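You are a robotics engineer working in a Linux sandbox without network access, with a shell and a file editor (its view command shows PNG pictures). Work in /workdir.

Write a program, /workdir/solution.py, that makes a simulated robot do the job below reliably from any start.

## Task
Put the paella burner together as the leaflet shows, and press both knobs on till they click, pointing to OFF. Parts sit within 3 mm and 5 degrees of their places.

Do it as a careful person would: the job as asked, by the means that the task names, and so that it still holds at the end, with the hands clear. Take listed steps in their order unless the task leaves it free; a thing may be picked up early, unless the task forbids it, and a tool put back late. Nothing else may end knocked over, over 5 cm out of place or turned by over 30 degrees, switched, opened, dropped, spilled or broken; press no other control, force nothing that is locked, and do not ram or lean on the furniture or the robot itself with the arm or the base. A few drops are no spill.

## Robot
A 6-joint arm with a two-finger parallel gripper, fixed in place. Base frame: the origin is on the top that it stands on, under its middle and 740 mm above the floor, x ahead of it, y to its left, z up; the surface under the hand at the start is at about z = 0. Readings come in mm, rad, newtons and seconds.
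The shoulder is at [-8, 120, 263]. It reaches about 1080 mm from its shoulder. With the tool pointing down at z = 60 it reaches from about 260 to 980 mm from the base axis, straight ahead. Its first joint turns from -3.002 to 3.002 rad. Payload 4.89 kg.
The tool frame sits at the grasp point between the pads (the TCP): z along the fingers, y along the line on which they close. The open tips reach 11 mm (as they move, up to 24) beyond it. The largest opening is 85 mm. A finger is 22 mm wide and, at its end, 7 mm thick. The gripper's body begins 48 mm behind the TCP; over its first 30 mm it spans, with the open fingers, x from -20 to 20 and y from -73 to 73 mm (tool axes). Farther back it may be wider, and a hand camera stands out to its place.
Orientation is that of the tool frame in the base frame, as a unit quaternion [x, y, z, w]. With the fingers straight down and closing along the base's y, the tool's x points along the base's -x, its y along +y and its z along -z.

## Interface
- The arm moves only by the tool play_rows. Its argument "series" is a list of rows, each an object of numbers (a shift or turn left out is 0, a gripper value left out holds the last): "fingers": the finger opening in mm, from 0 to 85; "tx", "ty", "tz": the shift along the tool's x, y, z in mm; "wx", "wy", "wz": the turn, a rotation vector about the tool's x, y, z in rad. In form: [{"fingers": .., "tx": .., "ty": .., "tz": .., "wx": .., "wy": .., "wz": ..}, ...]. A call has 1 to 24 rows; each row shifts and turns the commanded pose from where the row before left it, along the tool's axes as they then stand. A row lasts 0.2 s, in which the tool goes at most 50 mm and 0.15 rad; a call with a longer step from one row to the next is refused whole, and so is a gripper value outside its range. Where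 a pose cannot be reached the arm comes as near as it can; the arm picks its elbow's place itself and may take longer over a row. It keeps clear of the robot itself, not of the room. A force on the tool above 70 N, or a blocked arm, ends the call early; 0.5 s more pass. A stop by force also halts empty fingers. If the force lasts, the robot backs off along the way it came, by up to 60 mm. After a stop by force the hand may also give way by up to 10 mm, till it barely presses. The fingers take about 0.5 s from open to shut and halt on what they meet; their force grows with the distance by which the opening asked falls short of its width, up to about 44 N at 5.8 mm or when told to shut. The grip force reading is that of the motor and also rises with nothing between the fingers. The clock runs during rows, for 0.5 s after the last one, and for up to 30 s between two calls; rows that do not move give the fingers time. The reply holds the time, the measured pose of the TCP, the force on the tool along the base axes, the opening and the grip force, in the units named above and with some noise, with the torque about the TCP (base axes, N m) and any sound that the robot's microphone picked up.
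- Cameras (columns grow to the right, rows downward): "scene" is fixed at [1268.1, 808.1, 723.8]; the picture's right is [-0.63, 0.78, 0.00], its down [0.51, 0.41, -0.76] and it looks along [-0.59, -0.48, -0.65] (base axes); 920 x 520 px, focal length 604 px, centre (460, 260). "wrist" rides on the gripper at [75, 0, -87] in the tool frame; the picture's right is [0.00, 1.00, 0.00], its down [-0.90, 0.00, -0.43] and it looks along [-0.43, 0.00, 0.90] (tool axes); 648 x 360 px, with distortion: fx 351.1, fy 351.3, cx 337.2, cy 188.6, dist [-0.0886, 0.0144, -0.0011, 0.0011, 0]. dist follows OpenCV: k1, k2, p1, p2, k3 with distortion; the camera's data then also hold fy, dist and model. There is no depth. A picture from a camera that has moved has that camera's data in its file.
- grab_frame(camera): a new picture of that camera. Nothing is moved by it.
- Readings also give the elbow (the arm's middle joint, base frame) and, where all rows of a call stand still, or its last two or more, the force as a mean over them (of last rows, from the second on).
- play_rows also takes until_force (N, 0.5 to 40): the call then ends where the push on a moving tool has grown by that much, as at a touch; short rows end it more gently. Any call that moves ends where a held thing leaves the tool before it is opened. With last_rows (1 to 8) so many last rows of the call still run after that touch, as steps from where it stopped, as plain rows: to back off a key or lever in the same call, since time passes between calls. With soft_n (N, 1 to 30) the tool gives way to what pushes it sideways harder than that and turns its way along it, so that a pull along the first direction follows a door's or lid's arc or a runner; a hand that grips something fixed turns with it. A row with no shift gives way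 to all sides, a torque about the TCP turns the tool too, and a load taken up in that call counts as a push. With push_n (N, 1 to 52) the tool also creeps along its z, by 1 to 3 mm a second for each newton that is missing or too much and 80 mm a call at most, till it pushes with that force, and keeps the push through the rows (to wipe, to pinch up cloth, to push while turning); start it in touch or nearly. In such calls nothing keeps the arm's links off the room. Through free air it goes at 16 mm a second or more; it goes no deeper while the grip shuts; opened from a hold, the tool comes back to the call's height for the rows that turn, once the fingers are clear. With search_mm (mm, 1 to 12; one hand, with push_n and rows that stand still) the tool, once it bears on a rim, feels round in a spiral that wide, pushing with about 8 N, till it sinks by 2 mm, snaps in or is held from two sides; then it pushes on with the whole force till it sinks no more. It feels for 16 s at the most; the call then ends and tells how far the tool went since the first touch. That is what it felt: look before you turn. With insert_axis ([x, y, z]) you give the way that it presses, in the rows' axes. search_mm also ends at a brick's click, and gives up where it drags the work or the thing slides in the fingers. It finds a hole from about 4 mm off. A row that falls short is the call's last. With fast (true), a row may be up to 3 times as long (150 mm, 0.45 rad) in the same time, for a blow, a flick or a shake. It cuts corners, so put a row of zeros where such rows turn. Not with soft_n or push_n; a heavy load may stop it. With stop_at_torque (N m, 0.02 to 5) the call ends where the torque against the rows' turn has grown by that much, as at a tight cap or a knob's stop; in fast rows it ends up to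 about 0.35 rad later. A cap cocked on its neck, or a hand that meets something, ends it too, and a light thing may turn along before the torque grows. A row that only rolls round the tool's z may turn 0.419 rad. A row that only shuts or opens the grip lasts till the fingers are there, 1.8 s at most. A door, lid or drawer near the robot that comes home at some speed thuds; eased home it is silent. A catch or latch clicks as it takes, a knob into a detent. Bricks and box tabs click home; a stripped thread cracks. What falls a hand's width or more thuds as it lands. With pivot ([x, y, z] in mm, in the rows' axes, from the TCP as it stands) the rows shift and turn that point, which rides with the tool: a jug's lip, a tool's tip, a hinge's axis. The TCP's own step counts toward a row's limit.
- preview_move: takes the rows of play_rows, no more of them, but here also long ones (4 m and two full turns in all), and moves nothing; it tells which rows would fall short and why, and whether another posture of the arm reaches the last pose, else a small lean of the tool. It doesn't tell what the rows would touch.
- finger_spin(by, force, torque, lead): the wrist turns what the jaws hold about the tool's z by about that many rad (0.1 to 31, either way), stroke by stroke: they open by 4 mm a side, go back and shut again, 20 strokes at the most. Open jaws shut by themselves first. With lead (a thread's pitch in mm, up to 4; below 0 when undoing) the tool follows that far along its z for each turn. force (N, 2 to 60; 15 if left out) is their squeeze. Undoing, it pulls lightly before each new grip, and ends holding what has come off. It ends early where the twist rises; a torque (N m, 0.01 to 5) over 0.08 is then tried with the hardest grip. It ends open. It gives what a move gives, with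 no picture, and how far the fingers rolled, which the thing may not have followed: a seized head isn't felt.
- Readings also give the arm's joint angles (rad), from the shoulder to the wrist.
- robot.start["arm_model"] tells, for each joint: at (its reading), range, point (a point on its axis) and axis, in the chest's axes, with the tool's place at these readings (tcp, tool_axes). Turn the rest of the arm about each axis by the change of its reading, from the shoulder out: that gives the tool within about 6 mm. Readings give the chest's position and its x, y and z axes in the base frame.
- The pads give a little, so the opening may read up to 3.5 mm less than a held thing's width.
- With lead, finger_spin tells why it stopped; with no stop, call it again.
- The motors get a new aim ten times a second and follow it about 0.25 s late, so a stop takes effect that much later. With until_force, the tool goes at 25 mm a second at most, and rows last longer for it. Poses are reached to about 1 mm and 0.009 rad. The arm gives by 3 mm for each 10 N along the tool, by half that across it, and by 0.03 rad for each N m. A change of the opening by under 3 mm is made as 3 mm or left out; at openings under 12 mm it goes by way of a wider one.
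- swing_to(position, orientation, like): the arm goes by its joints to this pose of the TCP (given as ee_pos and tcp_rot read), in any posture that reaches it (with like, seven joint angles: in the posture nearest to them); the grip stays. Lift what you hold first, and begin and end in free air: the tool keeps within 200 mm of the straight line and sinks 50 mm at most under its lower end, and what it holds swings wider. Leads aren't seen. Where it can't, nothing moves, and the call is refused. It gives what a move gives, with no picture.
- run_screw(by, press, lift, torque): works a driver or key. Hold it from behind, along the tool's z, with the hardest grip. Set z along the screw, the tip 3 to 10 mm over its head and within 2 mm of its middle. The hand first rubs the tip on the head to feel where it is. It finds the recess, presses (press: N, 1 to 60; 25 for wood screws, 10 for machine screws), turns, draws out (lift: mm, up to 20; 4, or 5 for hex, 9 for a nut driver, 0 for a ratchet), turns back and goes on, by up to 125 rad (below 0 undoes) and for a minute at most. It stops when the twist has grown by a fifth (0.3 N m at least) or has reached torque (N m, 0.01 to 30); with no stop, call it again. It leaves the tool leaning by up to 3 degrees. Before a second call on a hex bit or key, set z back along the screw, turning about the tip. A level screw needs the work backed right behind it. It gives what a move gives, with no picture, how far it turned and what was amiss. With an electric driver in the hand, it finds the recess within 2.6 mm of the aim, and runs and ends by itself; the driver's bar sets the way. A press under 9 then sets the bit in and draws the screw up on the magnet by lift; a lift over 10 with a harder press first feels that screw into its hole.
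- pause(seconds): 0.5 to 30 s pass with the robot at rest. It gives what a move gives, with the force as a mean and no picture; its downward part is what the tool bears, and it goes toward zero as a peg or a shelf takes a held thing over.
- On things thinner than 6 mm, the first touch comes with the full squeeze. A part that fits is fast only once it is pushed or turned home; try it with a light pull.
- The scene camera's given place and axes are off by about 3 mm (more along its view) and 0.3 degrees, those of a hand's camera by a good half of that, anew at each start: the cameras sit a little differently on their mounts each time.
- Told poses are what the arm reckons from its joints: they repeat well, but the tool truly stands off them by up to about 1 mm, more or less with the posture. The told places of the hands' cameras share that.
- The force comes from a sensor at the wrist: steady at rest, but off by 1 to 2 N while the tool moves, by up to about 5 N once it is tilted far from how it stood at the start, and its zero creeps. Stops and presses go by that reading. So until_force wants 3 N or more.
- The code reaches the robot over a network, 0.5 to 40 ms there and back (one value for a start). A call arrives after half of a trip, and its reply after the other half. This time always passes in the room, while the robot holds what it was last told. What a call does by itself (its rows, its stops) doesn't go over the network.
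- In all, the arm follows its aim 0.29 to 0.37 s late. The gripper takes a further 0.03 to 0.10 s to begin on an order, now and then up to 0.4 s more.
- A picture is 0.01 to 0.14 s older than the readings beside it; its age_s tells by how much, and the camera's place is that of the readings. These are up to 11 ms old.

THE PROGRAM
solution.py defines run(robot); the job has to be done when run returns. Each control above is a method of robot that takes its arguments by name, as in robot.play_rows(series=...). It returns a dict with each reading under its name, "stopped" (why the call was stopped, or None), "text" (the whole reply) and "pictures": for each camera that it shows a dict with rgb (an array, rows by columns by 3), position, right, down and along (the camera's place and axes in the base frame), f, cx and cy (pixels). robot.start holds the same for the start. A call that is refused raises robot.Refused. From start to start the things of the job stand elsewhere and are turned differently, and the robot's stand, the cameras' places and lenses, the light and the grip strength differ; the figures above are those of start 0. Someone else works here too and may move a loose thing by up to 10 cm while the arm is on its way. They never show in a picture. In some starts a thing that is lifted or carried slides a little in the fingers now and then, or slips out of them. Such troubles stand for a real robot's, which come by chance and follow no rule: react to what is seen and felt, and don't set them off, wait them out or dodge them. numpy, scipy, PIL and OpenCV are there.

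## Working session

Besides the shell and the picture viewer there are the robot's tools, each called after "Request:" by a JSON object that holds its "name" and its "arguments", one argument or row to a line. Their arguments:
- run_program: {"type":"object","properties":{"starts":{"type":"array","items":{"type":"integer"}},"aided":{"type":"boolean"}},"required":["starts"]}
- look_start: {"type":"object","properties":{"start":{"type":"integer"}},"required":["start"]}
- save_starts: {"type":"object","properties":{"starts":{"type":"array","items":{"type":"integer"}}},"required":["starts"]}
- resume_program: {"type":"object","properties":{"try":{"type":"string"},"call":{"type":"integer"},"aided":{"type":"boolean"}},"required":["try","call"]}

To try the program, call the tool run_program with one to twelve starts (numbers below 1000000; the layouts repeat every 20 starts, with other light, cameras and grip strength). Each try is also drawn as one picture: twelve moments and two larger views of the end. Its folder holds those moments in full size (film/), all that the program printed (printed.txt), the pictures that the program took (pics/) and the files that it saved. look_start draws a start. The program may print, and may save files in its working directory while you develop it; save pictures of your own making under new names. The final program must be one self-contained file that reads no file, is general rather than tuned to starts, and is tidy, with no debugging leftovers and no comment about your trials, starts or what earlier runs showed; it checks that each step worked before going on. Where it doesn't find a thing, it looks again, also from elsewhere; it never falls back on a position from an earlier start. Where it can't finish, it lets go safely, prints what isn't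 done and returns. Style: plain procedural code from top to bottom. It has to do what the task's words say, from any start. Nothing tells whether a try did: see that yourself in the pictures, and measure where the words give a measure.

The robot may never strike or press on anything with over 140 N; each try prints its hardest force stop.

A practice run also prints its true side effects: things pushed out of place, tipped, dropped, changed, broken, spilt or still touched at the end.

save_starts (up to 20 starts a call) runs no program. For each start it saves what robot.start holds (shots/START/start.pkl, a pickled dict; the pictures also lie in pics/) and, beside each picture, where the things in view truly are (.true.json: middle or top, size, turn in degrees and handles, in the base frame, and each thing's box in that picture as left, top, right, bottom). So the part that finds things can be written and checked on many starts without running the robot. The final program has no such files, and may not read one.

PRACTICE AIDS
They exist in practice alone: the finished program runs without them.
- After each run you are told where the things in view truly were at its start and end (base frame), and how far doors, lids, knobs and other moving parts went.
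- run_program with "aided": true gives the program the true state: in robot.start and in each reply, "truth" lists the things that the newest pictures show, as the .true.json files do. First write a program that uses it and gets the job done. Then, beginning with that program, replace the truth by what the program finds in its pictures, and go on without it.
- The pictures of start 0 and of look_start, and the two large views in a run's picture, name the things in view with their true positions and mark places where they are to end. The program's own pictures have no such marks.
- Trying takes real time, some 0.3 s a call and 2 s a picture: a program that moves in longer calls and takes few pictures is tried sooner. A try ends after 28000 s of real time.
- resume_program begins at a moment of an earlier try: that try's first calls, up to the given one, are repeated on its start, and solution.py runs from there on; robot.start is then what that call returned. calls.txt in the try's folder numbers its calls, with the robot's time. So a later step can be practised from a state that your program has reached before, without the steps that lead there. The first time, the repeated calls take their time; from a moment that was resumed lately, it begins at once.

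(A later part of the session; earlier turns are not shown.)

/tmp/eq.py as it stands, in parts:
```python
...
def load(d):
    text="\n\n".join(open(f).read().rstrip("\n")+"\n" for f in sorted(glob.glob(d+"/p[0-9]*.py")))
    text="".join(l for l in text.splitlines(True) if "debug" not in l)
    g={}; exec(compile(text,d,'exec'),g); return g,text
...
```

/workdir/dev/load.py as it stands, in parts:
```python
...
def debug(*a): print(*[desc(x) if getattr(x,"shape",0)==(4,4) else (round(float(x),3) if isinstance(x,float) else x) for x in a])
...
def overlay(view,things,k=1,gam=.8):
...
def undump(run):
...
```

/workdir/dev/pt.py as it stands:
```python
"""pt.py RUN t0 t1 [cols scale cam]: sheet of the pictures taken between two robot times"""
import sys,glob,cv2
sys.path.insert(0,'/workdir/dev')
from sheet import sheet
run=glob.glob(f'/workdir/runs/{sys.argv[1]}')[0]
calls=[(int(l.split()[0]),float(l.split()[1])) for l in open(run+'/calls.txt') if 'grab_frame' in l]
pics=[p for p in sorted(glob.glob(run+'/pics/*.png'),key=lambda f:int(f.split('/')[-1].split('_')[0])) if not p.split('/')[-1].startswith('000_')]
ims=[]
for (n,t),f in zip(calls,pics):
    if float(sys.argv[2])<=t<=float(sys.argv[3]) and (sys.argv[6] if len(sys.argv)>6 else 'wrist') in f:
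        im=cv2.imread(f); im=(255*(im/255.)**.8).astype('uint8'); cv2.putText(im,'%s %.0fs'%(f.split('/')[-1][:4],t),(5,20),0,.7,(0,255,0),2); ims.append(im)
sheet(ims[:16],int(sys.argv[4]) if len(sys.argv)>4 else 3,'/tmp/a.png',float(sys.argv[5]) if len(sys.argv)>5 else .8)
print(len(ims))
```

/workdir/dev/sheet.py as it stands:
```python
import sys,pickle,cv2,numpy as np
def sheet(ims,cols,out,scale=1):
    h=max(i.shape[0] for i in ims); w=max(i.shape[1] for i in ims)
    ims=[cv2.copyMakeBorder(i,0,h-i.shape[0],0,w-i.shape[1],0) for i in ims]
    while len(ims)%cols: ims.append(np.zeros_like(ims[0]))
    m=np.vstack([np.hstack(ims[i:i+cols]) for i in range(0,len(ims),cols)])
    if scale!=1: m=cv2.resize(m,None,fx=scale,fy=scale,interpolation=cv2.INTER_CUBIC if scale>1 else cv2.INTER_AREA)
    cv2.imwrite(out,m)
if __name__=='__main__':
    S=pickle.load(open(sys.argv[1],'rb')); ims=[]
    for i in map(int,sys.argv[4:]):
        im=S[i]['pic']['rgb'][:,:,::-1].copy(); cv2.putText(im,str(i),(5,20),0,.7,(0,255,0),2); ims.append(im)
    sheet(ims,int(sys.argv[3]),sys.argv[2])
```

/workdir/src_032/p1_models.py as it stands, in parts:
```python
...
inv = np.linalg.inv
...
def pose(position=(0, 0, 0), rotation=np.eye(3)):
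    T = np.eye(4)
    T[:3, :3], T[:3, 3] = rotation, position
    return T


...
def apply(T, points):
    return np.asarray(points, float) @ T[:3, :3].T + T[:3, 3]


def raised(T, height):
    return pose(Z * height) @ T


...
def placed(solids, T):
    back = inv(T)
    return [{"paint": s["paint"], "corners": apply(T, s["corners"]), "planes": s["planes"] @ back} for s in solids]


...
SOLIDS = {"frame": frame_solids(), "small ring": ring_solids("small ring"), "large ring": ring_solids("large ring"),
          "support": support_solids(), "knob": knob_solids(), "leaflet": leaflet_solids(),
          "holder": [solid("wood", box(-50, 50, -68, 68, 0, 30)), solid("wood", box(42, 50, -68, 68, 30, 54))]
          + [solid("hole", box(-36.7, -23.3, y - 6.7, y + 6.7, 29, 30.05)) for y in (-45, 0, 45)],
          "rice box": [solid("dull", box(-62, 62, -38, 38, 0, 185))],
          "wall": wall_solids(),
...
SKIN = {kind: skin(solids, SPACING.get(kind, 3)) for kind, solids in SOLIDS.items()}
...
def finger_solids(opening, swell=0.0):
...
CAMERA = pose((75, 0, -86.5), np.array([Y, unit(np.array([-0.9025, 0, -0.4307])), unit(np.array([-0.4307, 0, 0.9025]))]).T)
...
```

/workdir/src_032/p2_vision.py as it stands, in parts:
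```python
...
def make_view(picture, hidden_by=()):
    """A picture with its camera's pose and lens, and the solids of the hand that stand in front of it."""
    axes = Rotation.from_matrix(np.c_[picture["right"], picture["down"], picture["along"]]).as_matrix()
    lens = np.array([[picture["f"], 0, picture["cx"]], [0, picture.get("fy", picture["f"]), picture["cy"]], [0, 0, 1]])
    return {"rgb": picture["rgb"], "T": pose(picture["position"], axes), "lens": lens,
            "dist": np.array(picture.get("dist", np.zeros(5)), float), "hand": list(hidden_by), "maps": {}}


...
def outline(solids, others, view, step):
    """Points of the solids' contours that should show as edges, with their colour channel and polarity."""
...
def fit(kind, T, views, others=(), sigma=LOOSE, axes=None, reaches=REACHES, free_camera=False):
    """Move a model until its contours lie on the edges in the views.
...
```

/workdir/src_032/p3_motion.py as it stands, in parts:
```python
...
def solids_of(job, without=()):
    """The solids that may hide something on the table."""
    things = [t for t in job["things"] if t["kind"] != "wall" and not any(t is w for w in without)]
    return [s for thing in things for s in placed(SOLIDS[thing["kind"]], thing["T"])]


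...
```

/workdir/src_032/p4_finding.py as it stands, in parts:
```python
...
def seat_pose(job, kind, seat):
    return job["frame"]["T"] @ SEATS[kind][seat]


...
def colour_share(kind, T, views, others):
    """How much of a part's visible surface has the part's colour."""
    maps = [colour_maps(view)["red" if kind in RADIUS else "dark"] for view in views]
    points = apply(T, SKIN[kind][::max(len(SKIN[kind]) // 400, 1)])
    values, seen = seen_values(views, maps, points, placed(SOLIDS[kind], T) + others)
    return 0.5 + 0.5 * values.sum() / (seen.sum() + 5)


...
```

```bash
cd /workdir && python dev/sum.py 033; for r in runs/033*; do echo "## $r"; grep -A3 "way in" $r/log.txt | cut -c1-150 | grep -v "^--"; done
```

```text
033_start219 END 662 [] 94.8 S60.2:via s307:slip s379:slip
033_start301 END 1334 [] 119 s270:moved(0) s288:via s344:slip s401:pushNone s401:NOMOVE s490:slip s567:slip s645:slip s722:slip s800:slip s800:felt s800:LOST s951:via s1071:slip s1071:felt s1135:press k1168:slip k1244:slip
033_start302 END 970 [] 117 L203:LOST L246:slip s319:via s319:moved(0) s347:via s410:slip s533:slip s533:felt k666:felt k741:press k783:press
033_start303 END 820 [] 121 L153:slip s222:pushNone s222:via s222:LOST s273:via s414:via s482:LOST s511:slip s580:slip
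033_start305 END 598 [] 70.4 s224:slip k412:felt k497:felt
033_start309 END 665 [] 74.9 s252:slip
033_start310 END 682 [] 104 S61.7:via s361:press s392:slip
033_start311 END 731 [] 92.3 s313:via s376:LOST s403:felt s473:slip k605:push k629:felt
033_start313 END 638 [] 76 L176:LOST L210:moved(0) s296:slip
033_start314 END 640 [] 63.8 s239:slip k529:moved(0.206)
033_start317 END 997 [] 120 S84.6:via S162:LOST L273:moved(0) s360:slip s493:slip s493:LOST s527:via s591:via s649:via s649:moved(0.299) s674:via s674:slip s732:LOST k835:slip k906:slip
033_start318 END 870 [] 102 S83.6:via s457:slip k587:moved(0) k602:slip
## runs/033_start219
  way in 23 [-30.6 -73.9 21.1]
    in hand 0.805 0 (-0.3 0.6 -0.0|-0.0 0.1 -0.1) 16
    frame 0.937 (0.8 -0.4 -0.0|0.0 -0.0 0.3)
    in hand 0.278 0 (0.6 -1.1 0.0|0.0 -0.1 0.1) 16
  way in 13.8 [-2.84e-14 -80 38.5]
    in hand 0.789 0 (-0.3 -1.0 -0.0|0.0 0.2 -0.4) 16
    frame 0.954 (-0.2 0.1 0.0|0.0 -0.0 0.0)
    in hand 0.498 0 (1.9 0.0 0.1|-0.1 0.3 0.1) 16
  way in 57.3 [0 -40 8.5]
    in hand 0.869 0 (-0.0 -0.6 -0.0|-0.0 -0.2 -0.0) 13.3
    frame 0.934 (-0.5 -0.6 0.0|0.0 -0.0 -0.1)
    in hand 0.916 0 (0.2 -0.5 0.0|-0.0 -0.2 -0.0) 13.3
## runs/033_start301
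  way in 60.9 [0 -30 8]
    in hand 0.849 0 (-1.0 -0.1 -0.0|0.0 0.3 -0.1) 16
    frame 0.947 (0.1 -0.2 0.0|0.0 -0.0 -0.0)
    in hand 0.849 0 (0.3 0.5 0.0|0.0 0.1 -0.1) 16
  way in 22.9 [-23 -55.4 62.6]
    in hand 0.872 0 (-0.1 0.2 -0.0|-0.0 0.1 -0.0) 13.3
    frame 0.955 (-0.4 -0.3 -0.0|0.0 0.0 0.1)
    in hand 0.601 0 (1.9 0.7 0.0|0.0 -0.2 0.1) 12.9
  way in 31 [63.6 -63.6 8.09]
    in hand 0.801 0 (-0.4 -0.6 -0.0|-0.0 -0.0 -0.0) 12.9
    frame 0.885 (0.3 -0.2 0.0|-0.0 -0.0 0.0)
    in hand 0.462 0 (2.5 0.9 0.0|-0.0 0.2 0.1) 12.9
## runs/033_start302
  way in 36.7 [-23 -55.4 62]
    in hand 0.728 0 (0.1 -1.0 -0.0|-0.0 0.1 0.2) 16
    frame 0.886 (-0.2 -0.3 -0.0|-0.0 -0.0 0.0)
    in hand 0.647 0 (1.8 1.2 0.0|0.0 -0.2 0.3) 16
  way in 47.9 [0 -50 8.03]
    in hand 0.876 0 (-0.1 0.7 -0.0|-0.0 0.1 0.0) 12.7
    frame 0.912 (0.2 -0.3 0.0|-0.0 -0.0 -0.0)
    in hand 0.896 0 (-0.7 -0.2 -0.0|-0.0 0.1 -0.0) 12.7
  way in 42.2 [-49.5 -49.5 8.07]
    in hand 0.876 0 (0.2 0.7 -0.0|-0.0 0.1 -0.0) 13.2
    frame 0.853 (-0.2 0.2 -0.0|-0.0 0.0 -0.0)
    in hand 0.323 0 (-0.5 -0.3 -0.0|0.0 0.1 0.0) 12.7
## runs/033_start303
  way in -4.56 [-91.9 91.9 50.6]
    in hand 0.666 0 (1.2 -0.7 0.0|0.0 0.4 0.0) 16
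    frame 0.946 (-0.1 -0.2 0.0|-0.0 -0.0 -0.0)
    in hand 0.558 0 (0.7 0.7 0.0|-0.0 0.2 0.1) 16
  way in 35.5 [23 55.4 8]
    in hand 0.876 0 (-0.0 -0.0 -0.0|-0.0 0.1 0.0) 12.8
    frame 0.865 (0.2 0.1 -0.0|-0.0 0.0 0.0)
    in hand 0.932 0 (0.3 -0.7 -0.0|0.0 0.0 0.0) 12.8
  way in 28.8 [26.8 64.7 8.37]
    in hand 0.868 0 (-0.1 -0.2 -0.0|-0.0 0.2 -0.0) 12.8
    frame 0.86 (0.0 0.2 -0.0|-0.0 0.0 -0.0)
    in hand 0.891 0 (1.9 0.9 0.0|-0.0 0.1 0.0) 12.8
## runs/033_start305
  way in 17.3 [-55.4 -23 20.3]
    in hand 0.846 0 (0.2 0.8 0.0|0.0 -0.1 -0.0) 15.9
    frame 0.857 (0.4 -0.3 -0.0|-0.0 -0.0 -0.0)
    in hand 0.656 0 (-1.7 -0.4 0.1|-0.0 0.8 0.0) 15.9
  way in 44.2 [0 -50 8.41]
    in hand 0.808 0 (0.2 -0.1 0.0|-0.0 0.2 0.0) 12.9
    frame 0.904 (0.6 0.1 -0.0|-0.0 0.0 0.1)
    in hand 0.908 0 (-1.1 0.8 0.0|-0.0 -0.0 -0.0) 12.9
## runs/033_start309
  way in 50.1 [-7.11e-15 -40 8.58]
    in hand 0.839 0 (-0.3 1.0 -0.0|-0.0 -0.0 0.0) 16
    frame 0.975 (0.2 0.2 -0.0|0.0 -0.0 0.1)
    in hand 0.214 0 (1.0 -0.5 0.0|-0.0 -0.0 0.1) 16
  way in 42.2 [0 -50 20.9]
    in hand 0.782 0 (0.3 -1.0 -0.0|0.0 0.0 -0.2) 16
    frame 0.97 (-0.7 -0.6 -0.0|-0.0 -0.0 0.0)
    in hand 0.648 0 (0.8 -0.3 0.1|-0.1 0.2 0.1) 16
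  way in 17.9 [-30.6 -73.9 8.22]
    in hand 0.865 0 (-0.4 0.9 -0.0|-0.0 0.2 -0.0) 12.8
    frame 0.81 (0.2 -0.1 -0.0|-0.0 0.0 -0.0)
    in hand 0.28 0 (-0.4 -0.3 -0.0|0.0 -0.0 0.0) 12.8
  way in 28 [-26.8 -64.7 8.67]
    in hand 0.787 0 (-0.6 -0.6 -0.0|-0.0 0.2 0.0) 12.8
    frame 0.831 (0.2 0.3 -0.0|-0.0 0.0 -0.1)
    in hand 0.9 0 (-1.4 -0.3 -0.0|-0.0 0.1 0.0) 12.8
## runs/033_start310
  way in 14.4 [-1.42e-14 -80 8.77]
    in hand 0.855 0 (-0.6 -0.3 -0.0|-0.0 -0.2 -0.0) 15.9
    frame 0.931 (0.6 0.5 -0.0|0.0 0.0 -0.0)
    in hand 0.692 0 (-0.9 0.3 0.0|0.0 0.5 -0.0) 15.9
  way in 4.18 [-2.84e-14 -90 62]
    in hand 0.776 0 (-0.0 -0.2 -0.0|0.0 0.1 -0.1) 15.9
    frame 0.892 (0.0 0.1 -0.0|-0.0 0.0 0.3)
    in hand 0.35 0 (-0.0 0.2 0.0|-0.0 0.0 -0.0) 15.9
  way in 19 [-70.7 -70.7 8]
    in hand 0.902 0 (-0.3 -0.6 -0.0|0.0 0.2 0.0) 12.7
    frame 0.856 (0.2 -0.3 -0.0|-0.0 0.0 -0.0)
    in hand 0.923 0 (1.3 0.1 0.0|0.0 0.1 -0.0) 12.7
## runs/033_start311
  way in 14.9 [-120 -49.7 38.7]
    in hand 0.772 0 (0.4 0.2 -0.0|0.0 -0.2 -0.0) 15.9
    frame 0.827 (-0.3 -0.6 -0.0|0.0 0.0 0.1)
    in hand 0.848 0 (1.5 0.1 -0.1|0.1 -0.8 0.0) 15.9
  way in 31.7 [-26.8 -64.7 62.3]
    in hand 0.858 0 (-0.6 0.1 -0.0|0.0 0.2 -0.0) 13.2
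    frame 0.879 (0.2 -0.2 -0.0|-0.0 -0.0 0.0)
    in hand 0.932 0 (-0.8 0.6 -0.0|-0.0 0.1 -0.0) 13.2
  way in 65 [-11.5 -27.7 8.71]
    in hand 0.664 0 (0.7 -0.7 0.0|0.0 -0.1 0.0) 12.9
    frame 0.866 (-0.1 0.0 0.0|-0.0 -0.0 -0.1)
    in hand 0.396 0 (-0.1 0.4 -0.0|-0.0 0.3 -0.0) 12.9
## runs/033_start313
  way in 23.5 [-26.8 -64.7 39.1]
    in hand 0.845 0 (0.1 0.2 0.0|-0.0 -0.1 0.0) 16
    frame 0.958 (-0.3 0.1 -0.0|0.0 -0.0 0.3)
    in hand 0.348 0 (-0.1 0.7 0.0|-0.0 -0.0 -0.0) 16
  way in 66.1 [-11.5 -27.7 8.8]
    in hand 0.749 0 (0.6 -1.2 -0.0|0.0 0.2 0.0) 13.2
    frame 0.816 (0.3 -0.1 -0.0|0.0 0.0 0.0)
    in hand 0.907 0 (0.4 -0.1 -0.0|0.0 0.1 -0.0) 13.2
## runs/033_start314
  way in 38.1 [-56.6 -56.6 8.59]
    in hand 0.649 0 (-0.1 0.8 -0.0|0.0 -0.1 0.4) 16
    slipped 0.833 0.06 (-0.1 0.8 -0.2|-0.0 -0.4 0.4) 16
    frame 0.954 (-0.0 -0.8 -0.0|0.0 -0.0 0.2)
  way in 23.2 [0 -70 9.05]
    in hand 0.89 0 (-0.7 -0.3 -0.0|0.0 0.2 0.0) 13.3
    frame 0.852 (0.4 0.1 0.0|0.0 -0.0 -0.0)
    in hand 0.921 0 (-0.1 0.1 -0.0|0.0 0.2 -0.0) 13.3
  way in 46.4 [-42.4 -42.4 8.95]
    in hand 0.85 0 (0.1 0.5 0.0|-0.0 0.2 0.0) 31.2
    frame 0.794 (-0.1 -0.2 -0.0|0.0 -0.0 0.1)
    in hand 0.902 0 (0.3 0.6 0.0|-0.0 0.2 0.0) 31.2
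## runs/033_start317
  way in 2.3 [38.3 -92.4 63]
    in hand 0.711 0 (-0.4 -1.0 -0.0|0.0 -0.0 -0.3) 16.1
    slipped 0.8 0.06 (-0.1 -0.9 -0.9|0.0 -0.4 -0.5) 16.1
    slipped 0.801 0.06 (-0.2 -1.0 -0.8|0.0 -0.4 -0.5) 16.1
  way in 16.3 [-30.6 -73.9 10.2]
    in hand 0.754 0 (-1.1 0.1 -0.0|-0.0 -0.1 -0.0) 13.2
    slipped 0.85 0.06 (-0.2 0.1 -1.6|-0.0 -0.6 -0.0) 13.2
    frame 0.886 (0.2 -0.2 0.0|-0.0 -0.0 0.0)
## runs/033_start318
  way in 44.3 [-49.5 -49.5 38]
    in hand 0.627 0 (-0.4 -1.0 -0.0|0.0 -0.0 0.1) 16
    frame 0.753 (-0.4 -0.1 0.0|-0.0 -0.0 -0.0)
    in hand 0.572 0 (1.1 1.5 0.0|-0.0 -0.1 -0.1) 16
  way in 65.9 [-11.5 -27.7 8.2]
    in hand 0.679 0 (-0.6 -1.1 -0.0|0.0 0.1 0.1) 12.9
    slipped 0.862 0.06 (-0.0 -1.3 -0.8|0.0 0.1 0.1) 12.9
    frame 0.846 (0.0 -0.3 0.0|-0.0 -0.0 0.0)
  way in 30.2 [26.8 -64.7 8]
    in hand 0.84 0 (0.3 -0.8 -0.0|0.0 0.1 0.0) 12.9
    frame 0.822 (-0.1 0.2 -0.0|-0.0 0.0 -0.0)
    in hand 0.261 0 (0.7 0.3 0.0|-0.0 -0.0 -0.0) 12.9
```

```bash
cd /workdir && awk '/^== support 3[0-9][0-9]/{f=1} f' runs/033_start301/log.txt | grep -v "    press" | cut -c1-210 | head -210
```

```text
== support 344 (270.8 111.1 8.3|-90.0 3.1 -120.0)
    settled 0.797 0.817 (-0.1 0.6 0.3|-2.6 0.1 -1.2)
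  locate support 1 0.817 (270.8 111.1 7.5|-90.0 2.9 -119.9)
    settled 0.887 0.901 (0.2 0.4 0.1|-0.1 0.0 -0.2)
  locate support 2 0.901 (270.7 111.0 8.0|-90.0 2.9 -119.9)
  state None []
  move [0 7.64 2 16 32 32 9 (283.4 102.5 27.9|176.2 -39.9 152.5) (454.2 218.3 84.8|-0.0 0.1 -5.4)]
  before grip 0.353 (-0.2 0.0 0.2|-0.0 -0.1 0.0)
  gripped (0.1 0.4 -0.3|-0.1 -0.2 -0.2) 16 31.3
    in hand 0.85 0 (-0.6 0.9 -0.0|-0.0 0.1 -0.0) 16
    frame 0.959 (-0.3 -0.1 0.0|0.0 -0.0 0.0)
    in hand 0.082 0 (0.9 -0.8 0.0|0.0 0.1 0.0) 16
    slipped 0.898 0.06 (-0.0 -1.2 1.4|0.1 -0.3 0.1) 16
    frame 0.865 (-0.1 0.2 -0.0|-0.0 0.0 0.0)
    in hand 0.917 0 (0.0 -0.4 0.1|0.0 0.1 0.1) 16
  lowered (0.1 0.1 9.1|0.0 0.2 0.2) [9.1] [-4.23 -0.81 0.34]
== support 401 (454.7 218.1 93.9|0.0 0.2 -5.1)
    settled 0.724 0.248 (-0.1 -1.1 -0.9|7.9 1.4 3.7)
  locate support 1 0.724 (543.3 223.5 7.7|111.0 -86.1 -110.5)
  locate support 2 0.536 (536.7 220.8 20.2|-12.4 31.9 165.2)
  state None []
  push None
  move None
== support 413 (104.2 378.4 25.4|0.0 32.1 -179.5)
    settled 0.899 0.906 (0.3 -0.1 -0.4|-0.1 0.1 -0.0)
  locate support 1 0.906 (103.7 379.6 22.3|0.0 32.0 -179.3)
    settled 0.864 0.889 (-0.0 0.1 0.4|-0.2 0.0 0.0)
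  locate support 2 0.889 (104.2 379.4 22.1|0.0 32.0 -179.3)
  state None []
  move [2 1.37 0 16 32 32 0 (85.3 379.2 48.6|180.0 -32.0 0.7) (690.6 326.5 84.5|-0.1 -0.0 -125.3)]
  before grip 0.707 (0.0 0.1 0.0|-0.0 -0.0 0.0)
  gripped (0.7 0.8 -0.1|-0.1 0.1 0.2) 16 31.3
  way in 60.9 [0 -30 8]
    in hand 0.849 0 (-1.0 -0.1 -0.0|0.0 0.3 -0.1) 16
    frame 0.947 (0.1 -0.2 0.0|0.0 -0.0 -0.0)
    in hand 0.849 0 (0.3 0.5 0.0|0.0 0.1 -0.1) 16
    frame 0.951 (-0.0 -0.0 -0.0|0.0 -0.0 0.0)
    in hand 0.868 0 (0.1 -0.3 0.0|0.0 0.1 0.0) 16
  lowered (-0.1 -0.2 0.0|0.2 -0.2 -0.2) [0.0311] [0.4 1.18 0.23]
== support 481 (690.6 326.8 84.6|0.2 -0.3 -125.6)
  locate support 1 0.806 (690.2 325.9 84.1|0.2 2.2 -125.4)
  locate support 2 0.768 (690.3 326.2 85.0|0.1 2.6 -125.4)
    frame 0.91 (0.1 0.0 0.0|0.0 -0.0 0.0)
  state 2 [(0.5 0.1 0.4|0.1 2.6 -0.1)]
== support 490 (185.5 360.3 32.2|1.8 0.2 0.2)
    settled 0.81 0.814 (0.0 -0.1 -0.1|-0.3 -0.2 -0.0)
  locate support 1 0.814 (185.7 359.9 29.5|0.0 0.0 0.0)
    settled 0.771 0.756 (0.2 -0.1 -0.5|-0.5 -0.0 -0.1)
  locate support 2 0.756 (185.5 360.3 29.9|0.0 -0.0 -0.1)
  state None []
  move [0 1.25 0 16 32 32 0 (187.5 360.3 62.4|180.0 0.0 179.9) (454.4 218.2 84.8|-0.0 0.1 -5.3)]
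  before grip 0.688 (0.0 -0.1 0.0|0.0 0.0 0.0)
  gripped (-0.2 -0.0 -0.1|-0.1 0.2 -0.0) 16 31.1
    in hand 0.862 0 (-0.4 0.6 -0.0|-0.0 0.1 0.0) 16
    frame 0.941 (0.1 -0.1 -0.0|0.0 0.0 -0.1)
    in hand 0.569 0 (-1.5 -0.1 -0.0|0.0 0.1 -0.0) 16
    slipped 0.802 0.22 (0.5 -0.1 -0.3|-0.0 14.0 0.1) 16
      ~ 527 None stopped in row 5: the force on the tool changed by as much as was aske [-0.1 0.5 0.5]
    frame 0.936 (0.0 -0.1 -0.0|0.0 0.0 0.0)
    in hand 0.51 0 (0.4 0.2 0.0|0.0 -0.1 -0.0) 16
      ~ 534 None stopped in row 4: the force on the tool changed by as much as was aske [0 -0.3 0]
    frame 0.942 (0.1 0.0 -0.0|0.0 0.0 0.0)
    in hand 0.552 0 (-0.0 0.1 0.0|0.0 -0.1 -0.1) 16
    slipped 0.786 0.22 (-1.6 0.2 0.1|-0.0 -7.3 -0.1) 16
      ~ 542 None stopped in row 5: the force on the tool changed by as much as was aske [0.8 1.1 -0.4]
    frame 0.941 (-0.1 0.1 -0.0|-0.0 0.0 -0.1)
    in hand 0.766 0 (-0.2 -0.4 -0.0|0.0 0.1 0.0) 16
      ~ 549 None stopped in row 4: the force on the tool changed by as much as was aske [0.5 0.4 0.4]
    in hand 0.864 0 (-0.5 0.2 -0.0|-0.0 0.3 -0.0) 16
      ~ 562 None stopped in row 10: the force on the tool changed by as much as was ask [0.1 2.9 1.4]
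  laid (-0.1 1.0 0.5|0.0 -0.2 0.2)
== support 567 (253.8 89.4 22.7|0.1 31.8 0.2)
    settled 0.767 0.77 (0.2 -0.0 -0.2|0.0 -0.1 -0.0)
  locate support 1 0.77 (253.9 89.0 22.3|0.0 32.0 0.2)
    settled 0.872 0.871 (0.1 -0.0 -0.1|0.1 -0.0 0.0)
  locate support 2 0.871 (253.5 88.9 22.9|-0.0 32.0 0.1)
  state None []
  move [0 1.37 0 16 32 32 0 (272.4 89.0 49.4|-180.0 -32.0 -179.9) (454.3 218.6 84.7|-0.0 0.1 -5.4)]
  before grip 0.683 (0.0 -0.1 0.0|0.0 -0.0 -0.0)
  gripped (0.6 0.5 0.4|-0.2 -0.1 -0.0) 16 31
    in hand 0.848 0 (-0.8 0.6 0.0|0.0 0.1 -0.4) 16
    frame 0.93 (-0.4 -0.1 -0.0|0.0 0.0 -0.0)
    in hand 0.364 0 (-1.3 0.1 -0.0|0.0 0.1 -0.0) 16
    slipped 0.526 0.06 (-0.0 -0.1 4.4|0.0 0.0 -0.0) 16
    slipped 0.742 0.22 (-1.3 -0.1 1.7|0.0 11.4 0.1) 16
      ~ 605 None stopped in row 4: the force on the tool changed by as much as was aske [-0.1 1.3 -0.2]
    frame 0.934 (0.7 0.2 -0.0|0.0 0.0 0.0)
    in hand 0.648 0 (0.9 0.1 0.0|-0.0 0.1 0.0) 16
      ~ 612 None stopped in row 4: the force on the tool changed by as much as was aske [0.3 -0.2 0.7]
    frame 0.945 (-0.2 -0.2 -0.0|0.0 0.0 0.0)
    in hand 0.63 0 (-0.1 0.1 -0.0|0.0 0.1 0.0) 16
      ~ 619 None stopped in row 4: the force on the tool changed by as much as was aske [0.2 0.2 0.7]
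    frame 0.933 (-0.1 0.2 -0.0|0.0 0.0 -0.0)
    in hand 0.648 0 (-0.0 -0.2 0.0|0.0 0.1 0.0) 16
      ~ 627 None stopped in row 4: the force on the tool changed by as much as was aske [0 0.4 0.7]
    in hand 0.818 0 (-0.6 -0.1 -0.0|-0.0 0.3 0.1) 16
      ~ 639 None stopped in row 9: the force on the tool changed by as much as was aske [0.3 2.1 1.3]
  laid (0.0 -0.4 0.2|-0.0 -0.2 0.0)
== support 645 (253.7 88.0 22.4|-0.0 31.8 0.0)
    settled 0.741 0.754 (0.4 0.0 -0.6|0.1 -0.2 0.1)
  locate support 1 0.754 (253.4 88.2 22.3|-0.0 32.0 -0.1)
    settled 0.863 0.871 (0.0 -0.0 -0.1|0.1 -0.1 0.1)
  locate support 2 0.871 (253.2 88.2 22.5|-0.0 32.0 -0.0)
  state None []
  move [0 1.37 0 16 32 32 0 (272.1 88.2 49.1|-180.0 -32.0 180.0) (454.3 218.4 84.7|-0.0 0.0 -5.4)]
  before grip 0.713 (0.1 0.2 0.0|-0.0 -0.0 0.0)
  gripped (-0.1 -0.0 -0.0|-0.1 0.1 -0.0) 16 31.1
    in hand 0.844 0 (-0.4 0.5 -0.0|-0.0 0.4 0.2) 16
    frame 0.937 (-0.1 -0.1 -0.0|-0.0 0.0 -0.1)
    in hand 0.366 0 (-1.2 0.0 -0.0|0.0 0.1 -0.0) 16
    slipped 0.431 0.06 (0.0 -0.1 -1.5|0.0 0.0 -0.0) 16
    slipped 0.444 0.06 (-0.0 0.3 4.8|0.0 0.0 -0.1) 16
    slipped 0.518 0.06 (0.0 0.2 9.5|0.0 0.0 -0.1) 16
    slipped 0.813 0.22 (-0.6 0.2 0.8|0.1 12.0 -0.3) 16
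    slipped 0.845 0.22 (-1.3 0.2 1.6|0.0 12.6 -0.3) 16
      ~ 682 None stopped in row 5: the force on the tool changed by as much as was aske [-0.3 0.7 0.8]
    frame 0.93 (0.2 0.1 -0.0|0.0 0.0 0.1)
    in hand 0.668 0 (0.6 -0.2 0.0|-0.0 0.1 0.1) 16
      ~ 690 None stopped in row 4: the force on the tool changed by as much as was aske [-0.6 0.1 0.5]
    frame 0.915 (0.1 -0.2 -0.0|0.0 0.0 -0.0)
    in hand 0.651 0 (-0.4 0.1 -0.0|-0.0 0.2 0.0) 16
      ~ 697 None stopped in row 4: the force on the tool changed by as much as was aske [-0.9 -0.6 0]
    frame 0.928 (0.0 0.1 0.0|-0.0 -0.0 -0.0)
    in hand 0.639 0 (-0.2 0.0 -0.0|0.0 0.1 -0.0) 16
      ~ 704 None stopped in row 4: the force on the tool changed by as much as was aske [-0.7 0 -0.1]
    in hand 0.828 0 (-0.0 -0.1 -0.0|0.0 0.3 -0.0) 16
      ~ 717 None stopped in row 10: the force on the tool changed by as much as was ask [0.1 1.3 -0.3]
  laid (0.6 -0.4 0.1|0.1 0.2 -0.1)
== support 722 (254.2 87.9 22.1|0.0 32.2 -0.1)
    settled 0.77 0.774 (0.1 0.0 -0.2|0.1 -0.2 0.1)
  locate support 1 0.774 (253.8 87.9 22.3|-0.0 32.0 -0.3)
    settled 0.876 0.88 (0.0 -0.0 -0.0|0.0 -0.1 0.1)
  locate support 2 0.88 (253.7 87.9 22.2|-0.0 32.0 -0.2)
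  state None []
  move [0 1.37 0 16 32 32 0 (272.6 87.8 48.8|-180.0 -32.0 179.8) (454.1 218.6 84.7|-0.0 0.0 -5.4)]
  before grip 0.718 (0.1 0.1 0.0|-0.0 -0.0 0.0)
  gripped (-0.4 0.6 0.0|-0.0 0.1 0.2) 16 30.9
    in hand 0.853 0 (-0.7 0.7 -0.0|-0.0 0.4 0.1) 16
    frame 0.938 (-0.3 0.2 0.0|-0.0 -0.0 -0.1)
    in hand 0.541 0 (-1.3 -0.0 -0.0|0.0 0.1 -0.0) 16
    slipped 0.883 0.22 (-0.4 -0.1 0.2|0.1 9.1 -0.1) 16
      ~ 760 None stopped in row 4: the force on the tool changed by as much as was aske [-0.1 0.7 -0.5]
    frame 0.93 (0.1 -0.3 -0.0|-0.0 -0.0 0.0)
    in hand 0.661 0 (0.2 0.3 0.0|0.0 0.0 -0.0) 16
      ~ 767 None stopped in row 4: the force on the tool changed by as much as was aske [0.3 -0.1 0.6]
    frame 0.934 (-0.0 0.2 -0.0|0.0 0.0 0.0)
    in hand 0.642 0 (0.1 -0.5 0.0|0.0 0.0 0.1) 16
      ~ 774 None stopped in row 4: the force on the tool changed by as much as was aske [-0.4 -0.6 0.8]
    frame 0.936 (0.1 -0.3 -0.0|0.0 0.0 -0.0)
    in hand 0.717 0 (0.1 0.4 0.0|0.0 0.1 -0.1) 16
      ~ 782 None stopped in row 4: the force on the tool changed by as much as was aske [-0.2 -0.4 0.9]
    in hand 0.825 0 (-0.6 -0.4 -0.0|0.0 0.4 0.0) 16
      ~ 794 None stopped in row 11: the force on the tool changed by as much as was ask [0.5 1.9 1.7]
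  laid (0.1 -0.7 0.8|-0.1 0.0 -0.1)
== support 800 (536.7 220.8 20.2|-12.4 31.9 165.2)
  locate support 1 0.693 (455.6 220.9 84.5|2.9 2.3 -5.5)
  locate support 2 0.722 (455.7 220.4 82.8|2.1 1.8 -5.6)
    frame 0.937 (-0.2 -0.1 -0.0|-0.0 0.0 0.0)
  state None [(1.1 1.9 -1.8|2.1 1.7 -0.2)]
  move [0 1.34 0 16 32 32 0 (458.6 219.0 115.2|177.9 -1.8 174.4) (454.4 218.7 84.6|-0.0 0.0 -5.3)]
  before grip 0.533 (0.0 -0.1 0.0|0.0 0.0 -0.0)
  gripped (0.1 0.1 0.1|0.1 -0.0 -0.0) 16 31.2
    in hand 0.245 0 (0.3 0.1 0.0|-0.0 0.0 0.0) 16
    slipped 0.314 0.06 (0.0 0.4 7.8|-0.0 0.0 -0.0) 16
    slipped 0.556 0.06 (0.0 0.6 20.0|-0.0 0.1 -0.1) 16
    frame 0.0493 (2.6 -1.4 -0.0|0.0 0.0 0.0)
  find frame 0.791 (614.2 209.8 -0.4|-0.0 -0.0 170.7)
    frame 0.825 (-0.1 -0.0 0.0|0.0 -0.0 -0.0)
    frame 0.939 (-0.0 0.2 -0.0|-0.0 0.0 -0.1)
    in hand 0.705 0 (1.0 0.1 0.0|0.0 0.2 -0.0) 16
    frame 0.953 (-0.1 -0.0 -0.0|-0.0 0.0 0.0)
    in hand 0.777 0 (0.2 -0.4 0.0|0.0 0.0 0.0) 16
      ~ 859 None stopped in row 8: the force on the tool changed by as much as was aske [0.9 0.9 0.8]
  lowered (-0.0 -0.0 25.4|0.0 0.1 -0.2) [25.4] [0.83 0.72 0.56]
  felt (-0.1 1.2 23.4|-0.2 -0.0 0.3) [-1.28 -0.63 5.67]
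    frame 0.938 (0.2 -0.2 -0.0|-0.0 0.0 -0.0)
    in hand 0.717 0 (1.3 0.5 0.0|0.0 0.4 -0.1) 16
    frame 0.941 (-0.3 0.1 0.0|-0.0 0.0 0.0)
    in hand 0.747 0 (-0.2 -0.0 0.0|0.0 0.1 -0.0) 16
      ~ 891 None stopped in row 9: the force on the tool changed by as much as was aske [1.1 0.6 0.3]
  lowered (0.5 -0.2 22.9|0.2 0.0 -0.0) [22.9] [0.89 0.34 0.03]
  felt (0.8 0.4 21.0|0.3 -0.2 -0.7) [0.58 2.11 4.79]
    frame 0.938 (0.2 -0.0 -0.0|-0.0 0.0 -0.0)
    in hand 0.692 0 (0.0 -0.0 0.0|0.0 0.2 -0.0) 16
    frame 0.952 (0.2 0.2 -0.0|-0.0 0.0 -0.0)
    in hand 0.693 0 (0.3 -0.4 0.0|0.0 0.1 0.0) 16
      ~ 924 None stopped in row 11: the force on the tool changed by as much as was ask [0.7 0.5 0.3]
  lowered (0.2 0.1 21.0|-0.0 -0.1 0.1) [21] [0.94 0.36 0.23]
  felt (-1.1 1.0 19.9|-0.3 0.3 0.9) [-1.77 -1.12 7.94]
      ~ 951 None stopped in row 19: the held thing left the tool; the commanded pose is [-0.6 1.3 2.2]
== support 951 (796.0 65.2 72.6|0.6 31.8 -29.7)
    settled 0.854 0.846 (0.0 0.5 0.1|-0.2 0.1 -0.7)
  locate support 1 0.846 (850.0 49.3 7.5|-90.0 2.9 -64.4)
    settled 0.918 0.914 (0.0 0.1 -0.0|0.2 -0.1 -0.3)
  locate support 2 0.914 (850.1 49.4 7.4|-90.0 2.9 -64.3)
  state None []
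  move [None 24.1 2.7 16 32 32 0 (860.5 53.2 28.1|-176.9 20.0 26.7) (798.6 8.5 7.5|-90.0 2.9 0.0)]
  before grip 0.854 (-0.0 -0.1 -0.1|0.0 0.0 -0.0)
  gripped (-0.3 -0.5 0.1|-0.1 -0.1 0.2) 16 30.9
    in hand 0.859 0 (0.0 -0.1 -0.1|-0.1 0.6 0.1) 16
    in hand 0.852 0 (-0.1 0.9 -0.1|-0.1 -0.0 -0.1) 16
      ~ 1000 None stopped in row 12: the force on the tool changed by as much as was ask [2.9 0.8 0.3]
  laid (0.1 0.1 0.2|0.1 0.2 -0.2)
== support 1006 (798.7 8.7 7.4|-89.9 2.7 -0.2)
    settled 0.828 0.804 (0.0 0.0 0.0|-2.1 -0.1 -1.0)
  locate support 1 0.804 (798.5 8.6 7.5|-90.0 2.9 -0.3)
    settled 0.883 0.878 (-0.0 -0.1 0.0|-0.3 -0.0 -0.3)
  locate support 2 0.878 (798.5 8.6 7.4|-90.0 2.9 -0.3)
  state None []
  move [0 7.78 2 16 32 32 9 (799.5 23.8 27.2|-176.2 39.9 92.2) (466.0 234.2 84.6|0.0 0.0 -9.5)]
```

```bash
cd /workdir && export OMP_NUM_THREADS=1 OPENBLAS_NUM_THREADS=1 && cat > dev/w301.py <<'EOF'
exec(open('/workdir/dev/load.py').read())
D=undump('033_start301')
for i,(n,j,x) in enumerate(D): print(i,n,j['time'],x['part']['kind'],[v['shot'] for v in x['views']])
EOF
python dev/w301.py | sed -n 14,30p; python dev/pt.py 033_start301 385 412 2 1.0; grep grab runs/033_start301/calls.txt | awk '{print NR-1, $0}' | awk '$3>385 && $3<413'
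```

```text
13 hand 464.3 support [60]
14 hand 467.9 support [61]
15 hand 519.7 support [67]
16 hand 524.2 support [68]
17 hand 532.1 support [69]
18 hand 539.8 support [70]
19 hand 547.7 support [71]
20 hand 556.4 support [72]
21 hand 598.5 support [76]
22 hand 602.6 support [77]
23 hand 610.4 support [78]
24 hand 617.5 support [79]
25 hand 624.8 support [80]
26 hand 633.8 support [81]
27 hand 676.1 support [85]
28 hand 680.2 support [86]
29 hand 687.8 support [87]
2
53 215 388.5 s grab_frame
54 227 407.2 s grab_frame
55 230 412.8 s grab_frame
```

View /tmp/a.png

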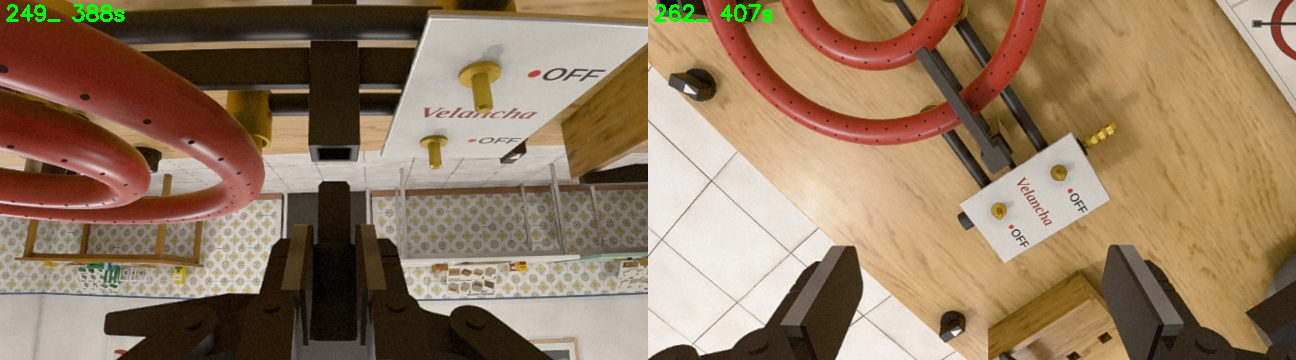

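```bash
cd /workdir && export OMP_NUM_THREADS=1 OPENBLAS_NUM_THREADS=1 && cat > dev/w301.py <<'EOF'
exec(open('/workdir/dev/load.py').read())
def pics_of(run):
    pics=sorted(glob.glob(f'/workdir/runs/{run}/pics/*.png'),key=lambda f:int(f.split('/')[-1].split('_')[0])); return [p for p in pics if not p.split('/')[-1].startswith('000_')]
def view_of(f,job,opening=85):
    p=json.load(open(f[:-4]+'.json')); p['rgb']=cv2.imread(f)[:,:,::-1].copy()
    v=make_view(p); tool=v['T']@inv(CAMERA); v['hand']=placed(finger_solids(opening,1.2),tool); v['T']=v['T']@job['mount']; return v
if __name__=='__main__':
    D=undump('033_start301'); n,job,x=[d for d in D if d[0]=='none'][0]; part=x['part']
    P=pics_of('033_start301'); views=[view_of(P[k],job) for k in (54,55)]
    S=seat_pose(job,'support',0); others=solids_of(job,[part]); ims=[]
    bad=pose((543.3,223.5,7.7),Rotation.from_euler('ZYX',[-110.5,-86.1,111.0],degrees=True).as_matrix())
    for vs in (views[:1],views):
      for name,T in (('seat',S),('seat+9',raised(S,9)),('bad',bad),('bad2',part['T'])):
        F,share,_=fit('support',T,vs,others); cs=colour_share('support',F,vs,others)
        cnt=[len((outline(placed(SOLIDS['support'],F),others,v,2.5) or [[]])[0]) for v in vs]
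        free=[len((outline(placed(SOLIDS['support'],F),[],v,2.5) or [[]])[0]) for v in vs]
        pts=apply(F,SKIN['support']); inside=np.zeros(len(pts),bool)
        for s in others: inside|=(pts@s['planes'][:,:3].T+s['planes'][:,3]).max(1)<-2
        debug(len(vs),name,share,cs,cnt,free,'inside',inside.mean(),inv(S)@F)
    for v in views: ims.append(overlay(v,[('support',S),('support',bad),('support',part['T'])],1.5))
    sheet(ims,1,'/tmp/a.png',1)
EOF
python dev/w301.py
```

```text
1 seat 0.814 0.847 [89] [140] inside 0.069 (0.1,2.0,9.6) ypr [-0.3  0.2  4.6]
1 seat+9 0.798 0.838 [89] [138] inside 0.069 (0.4,2.1,9.5) ypr [-0.5 -0.7  4.6]
1 bad 0.72 0.887 [22] [70] inside 0.0 (87.4,13.6,-77.2) ypr [-108.9  -85.   112.9]
1 bad2 0.632 0.843 [38] [103] inside 0.022 (82.2,10.6,-65.1) ypr [169.7  34.8 -13. ]
2 seat 0.914 0.868 [86, 227] [137, 321] inside 0.164 (0.3,0.0,0.8) ypr [-0.1  2.7 -1.7]
2 seat+9 0.291 0.716 [83, 246] [140, 326] inside 0.071 (1.3,2.0,9.5) ypr [-0.5 -1.1  4.3]
2 bad 0.407 0.7 [22, 31] [79, 144] inside 0.007 (90.1,12.4,-78.6) ypr [-144.8  -81.3  144.5]
2 bad2 0.673 0.849 [39, 5] [103, 181] inside 0.018 (78.5,10.9,-64.4) ypr [168.9  33.3 -16.1]
```

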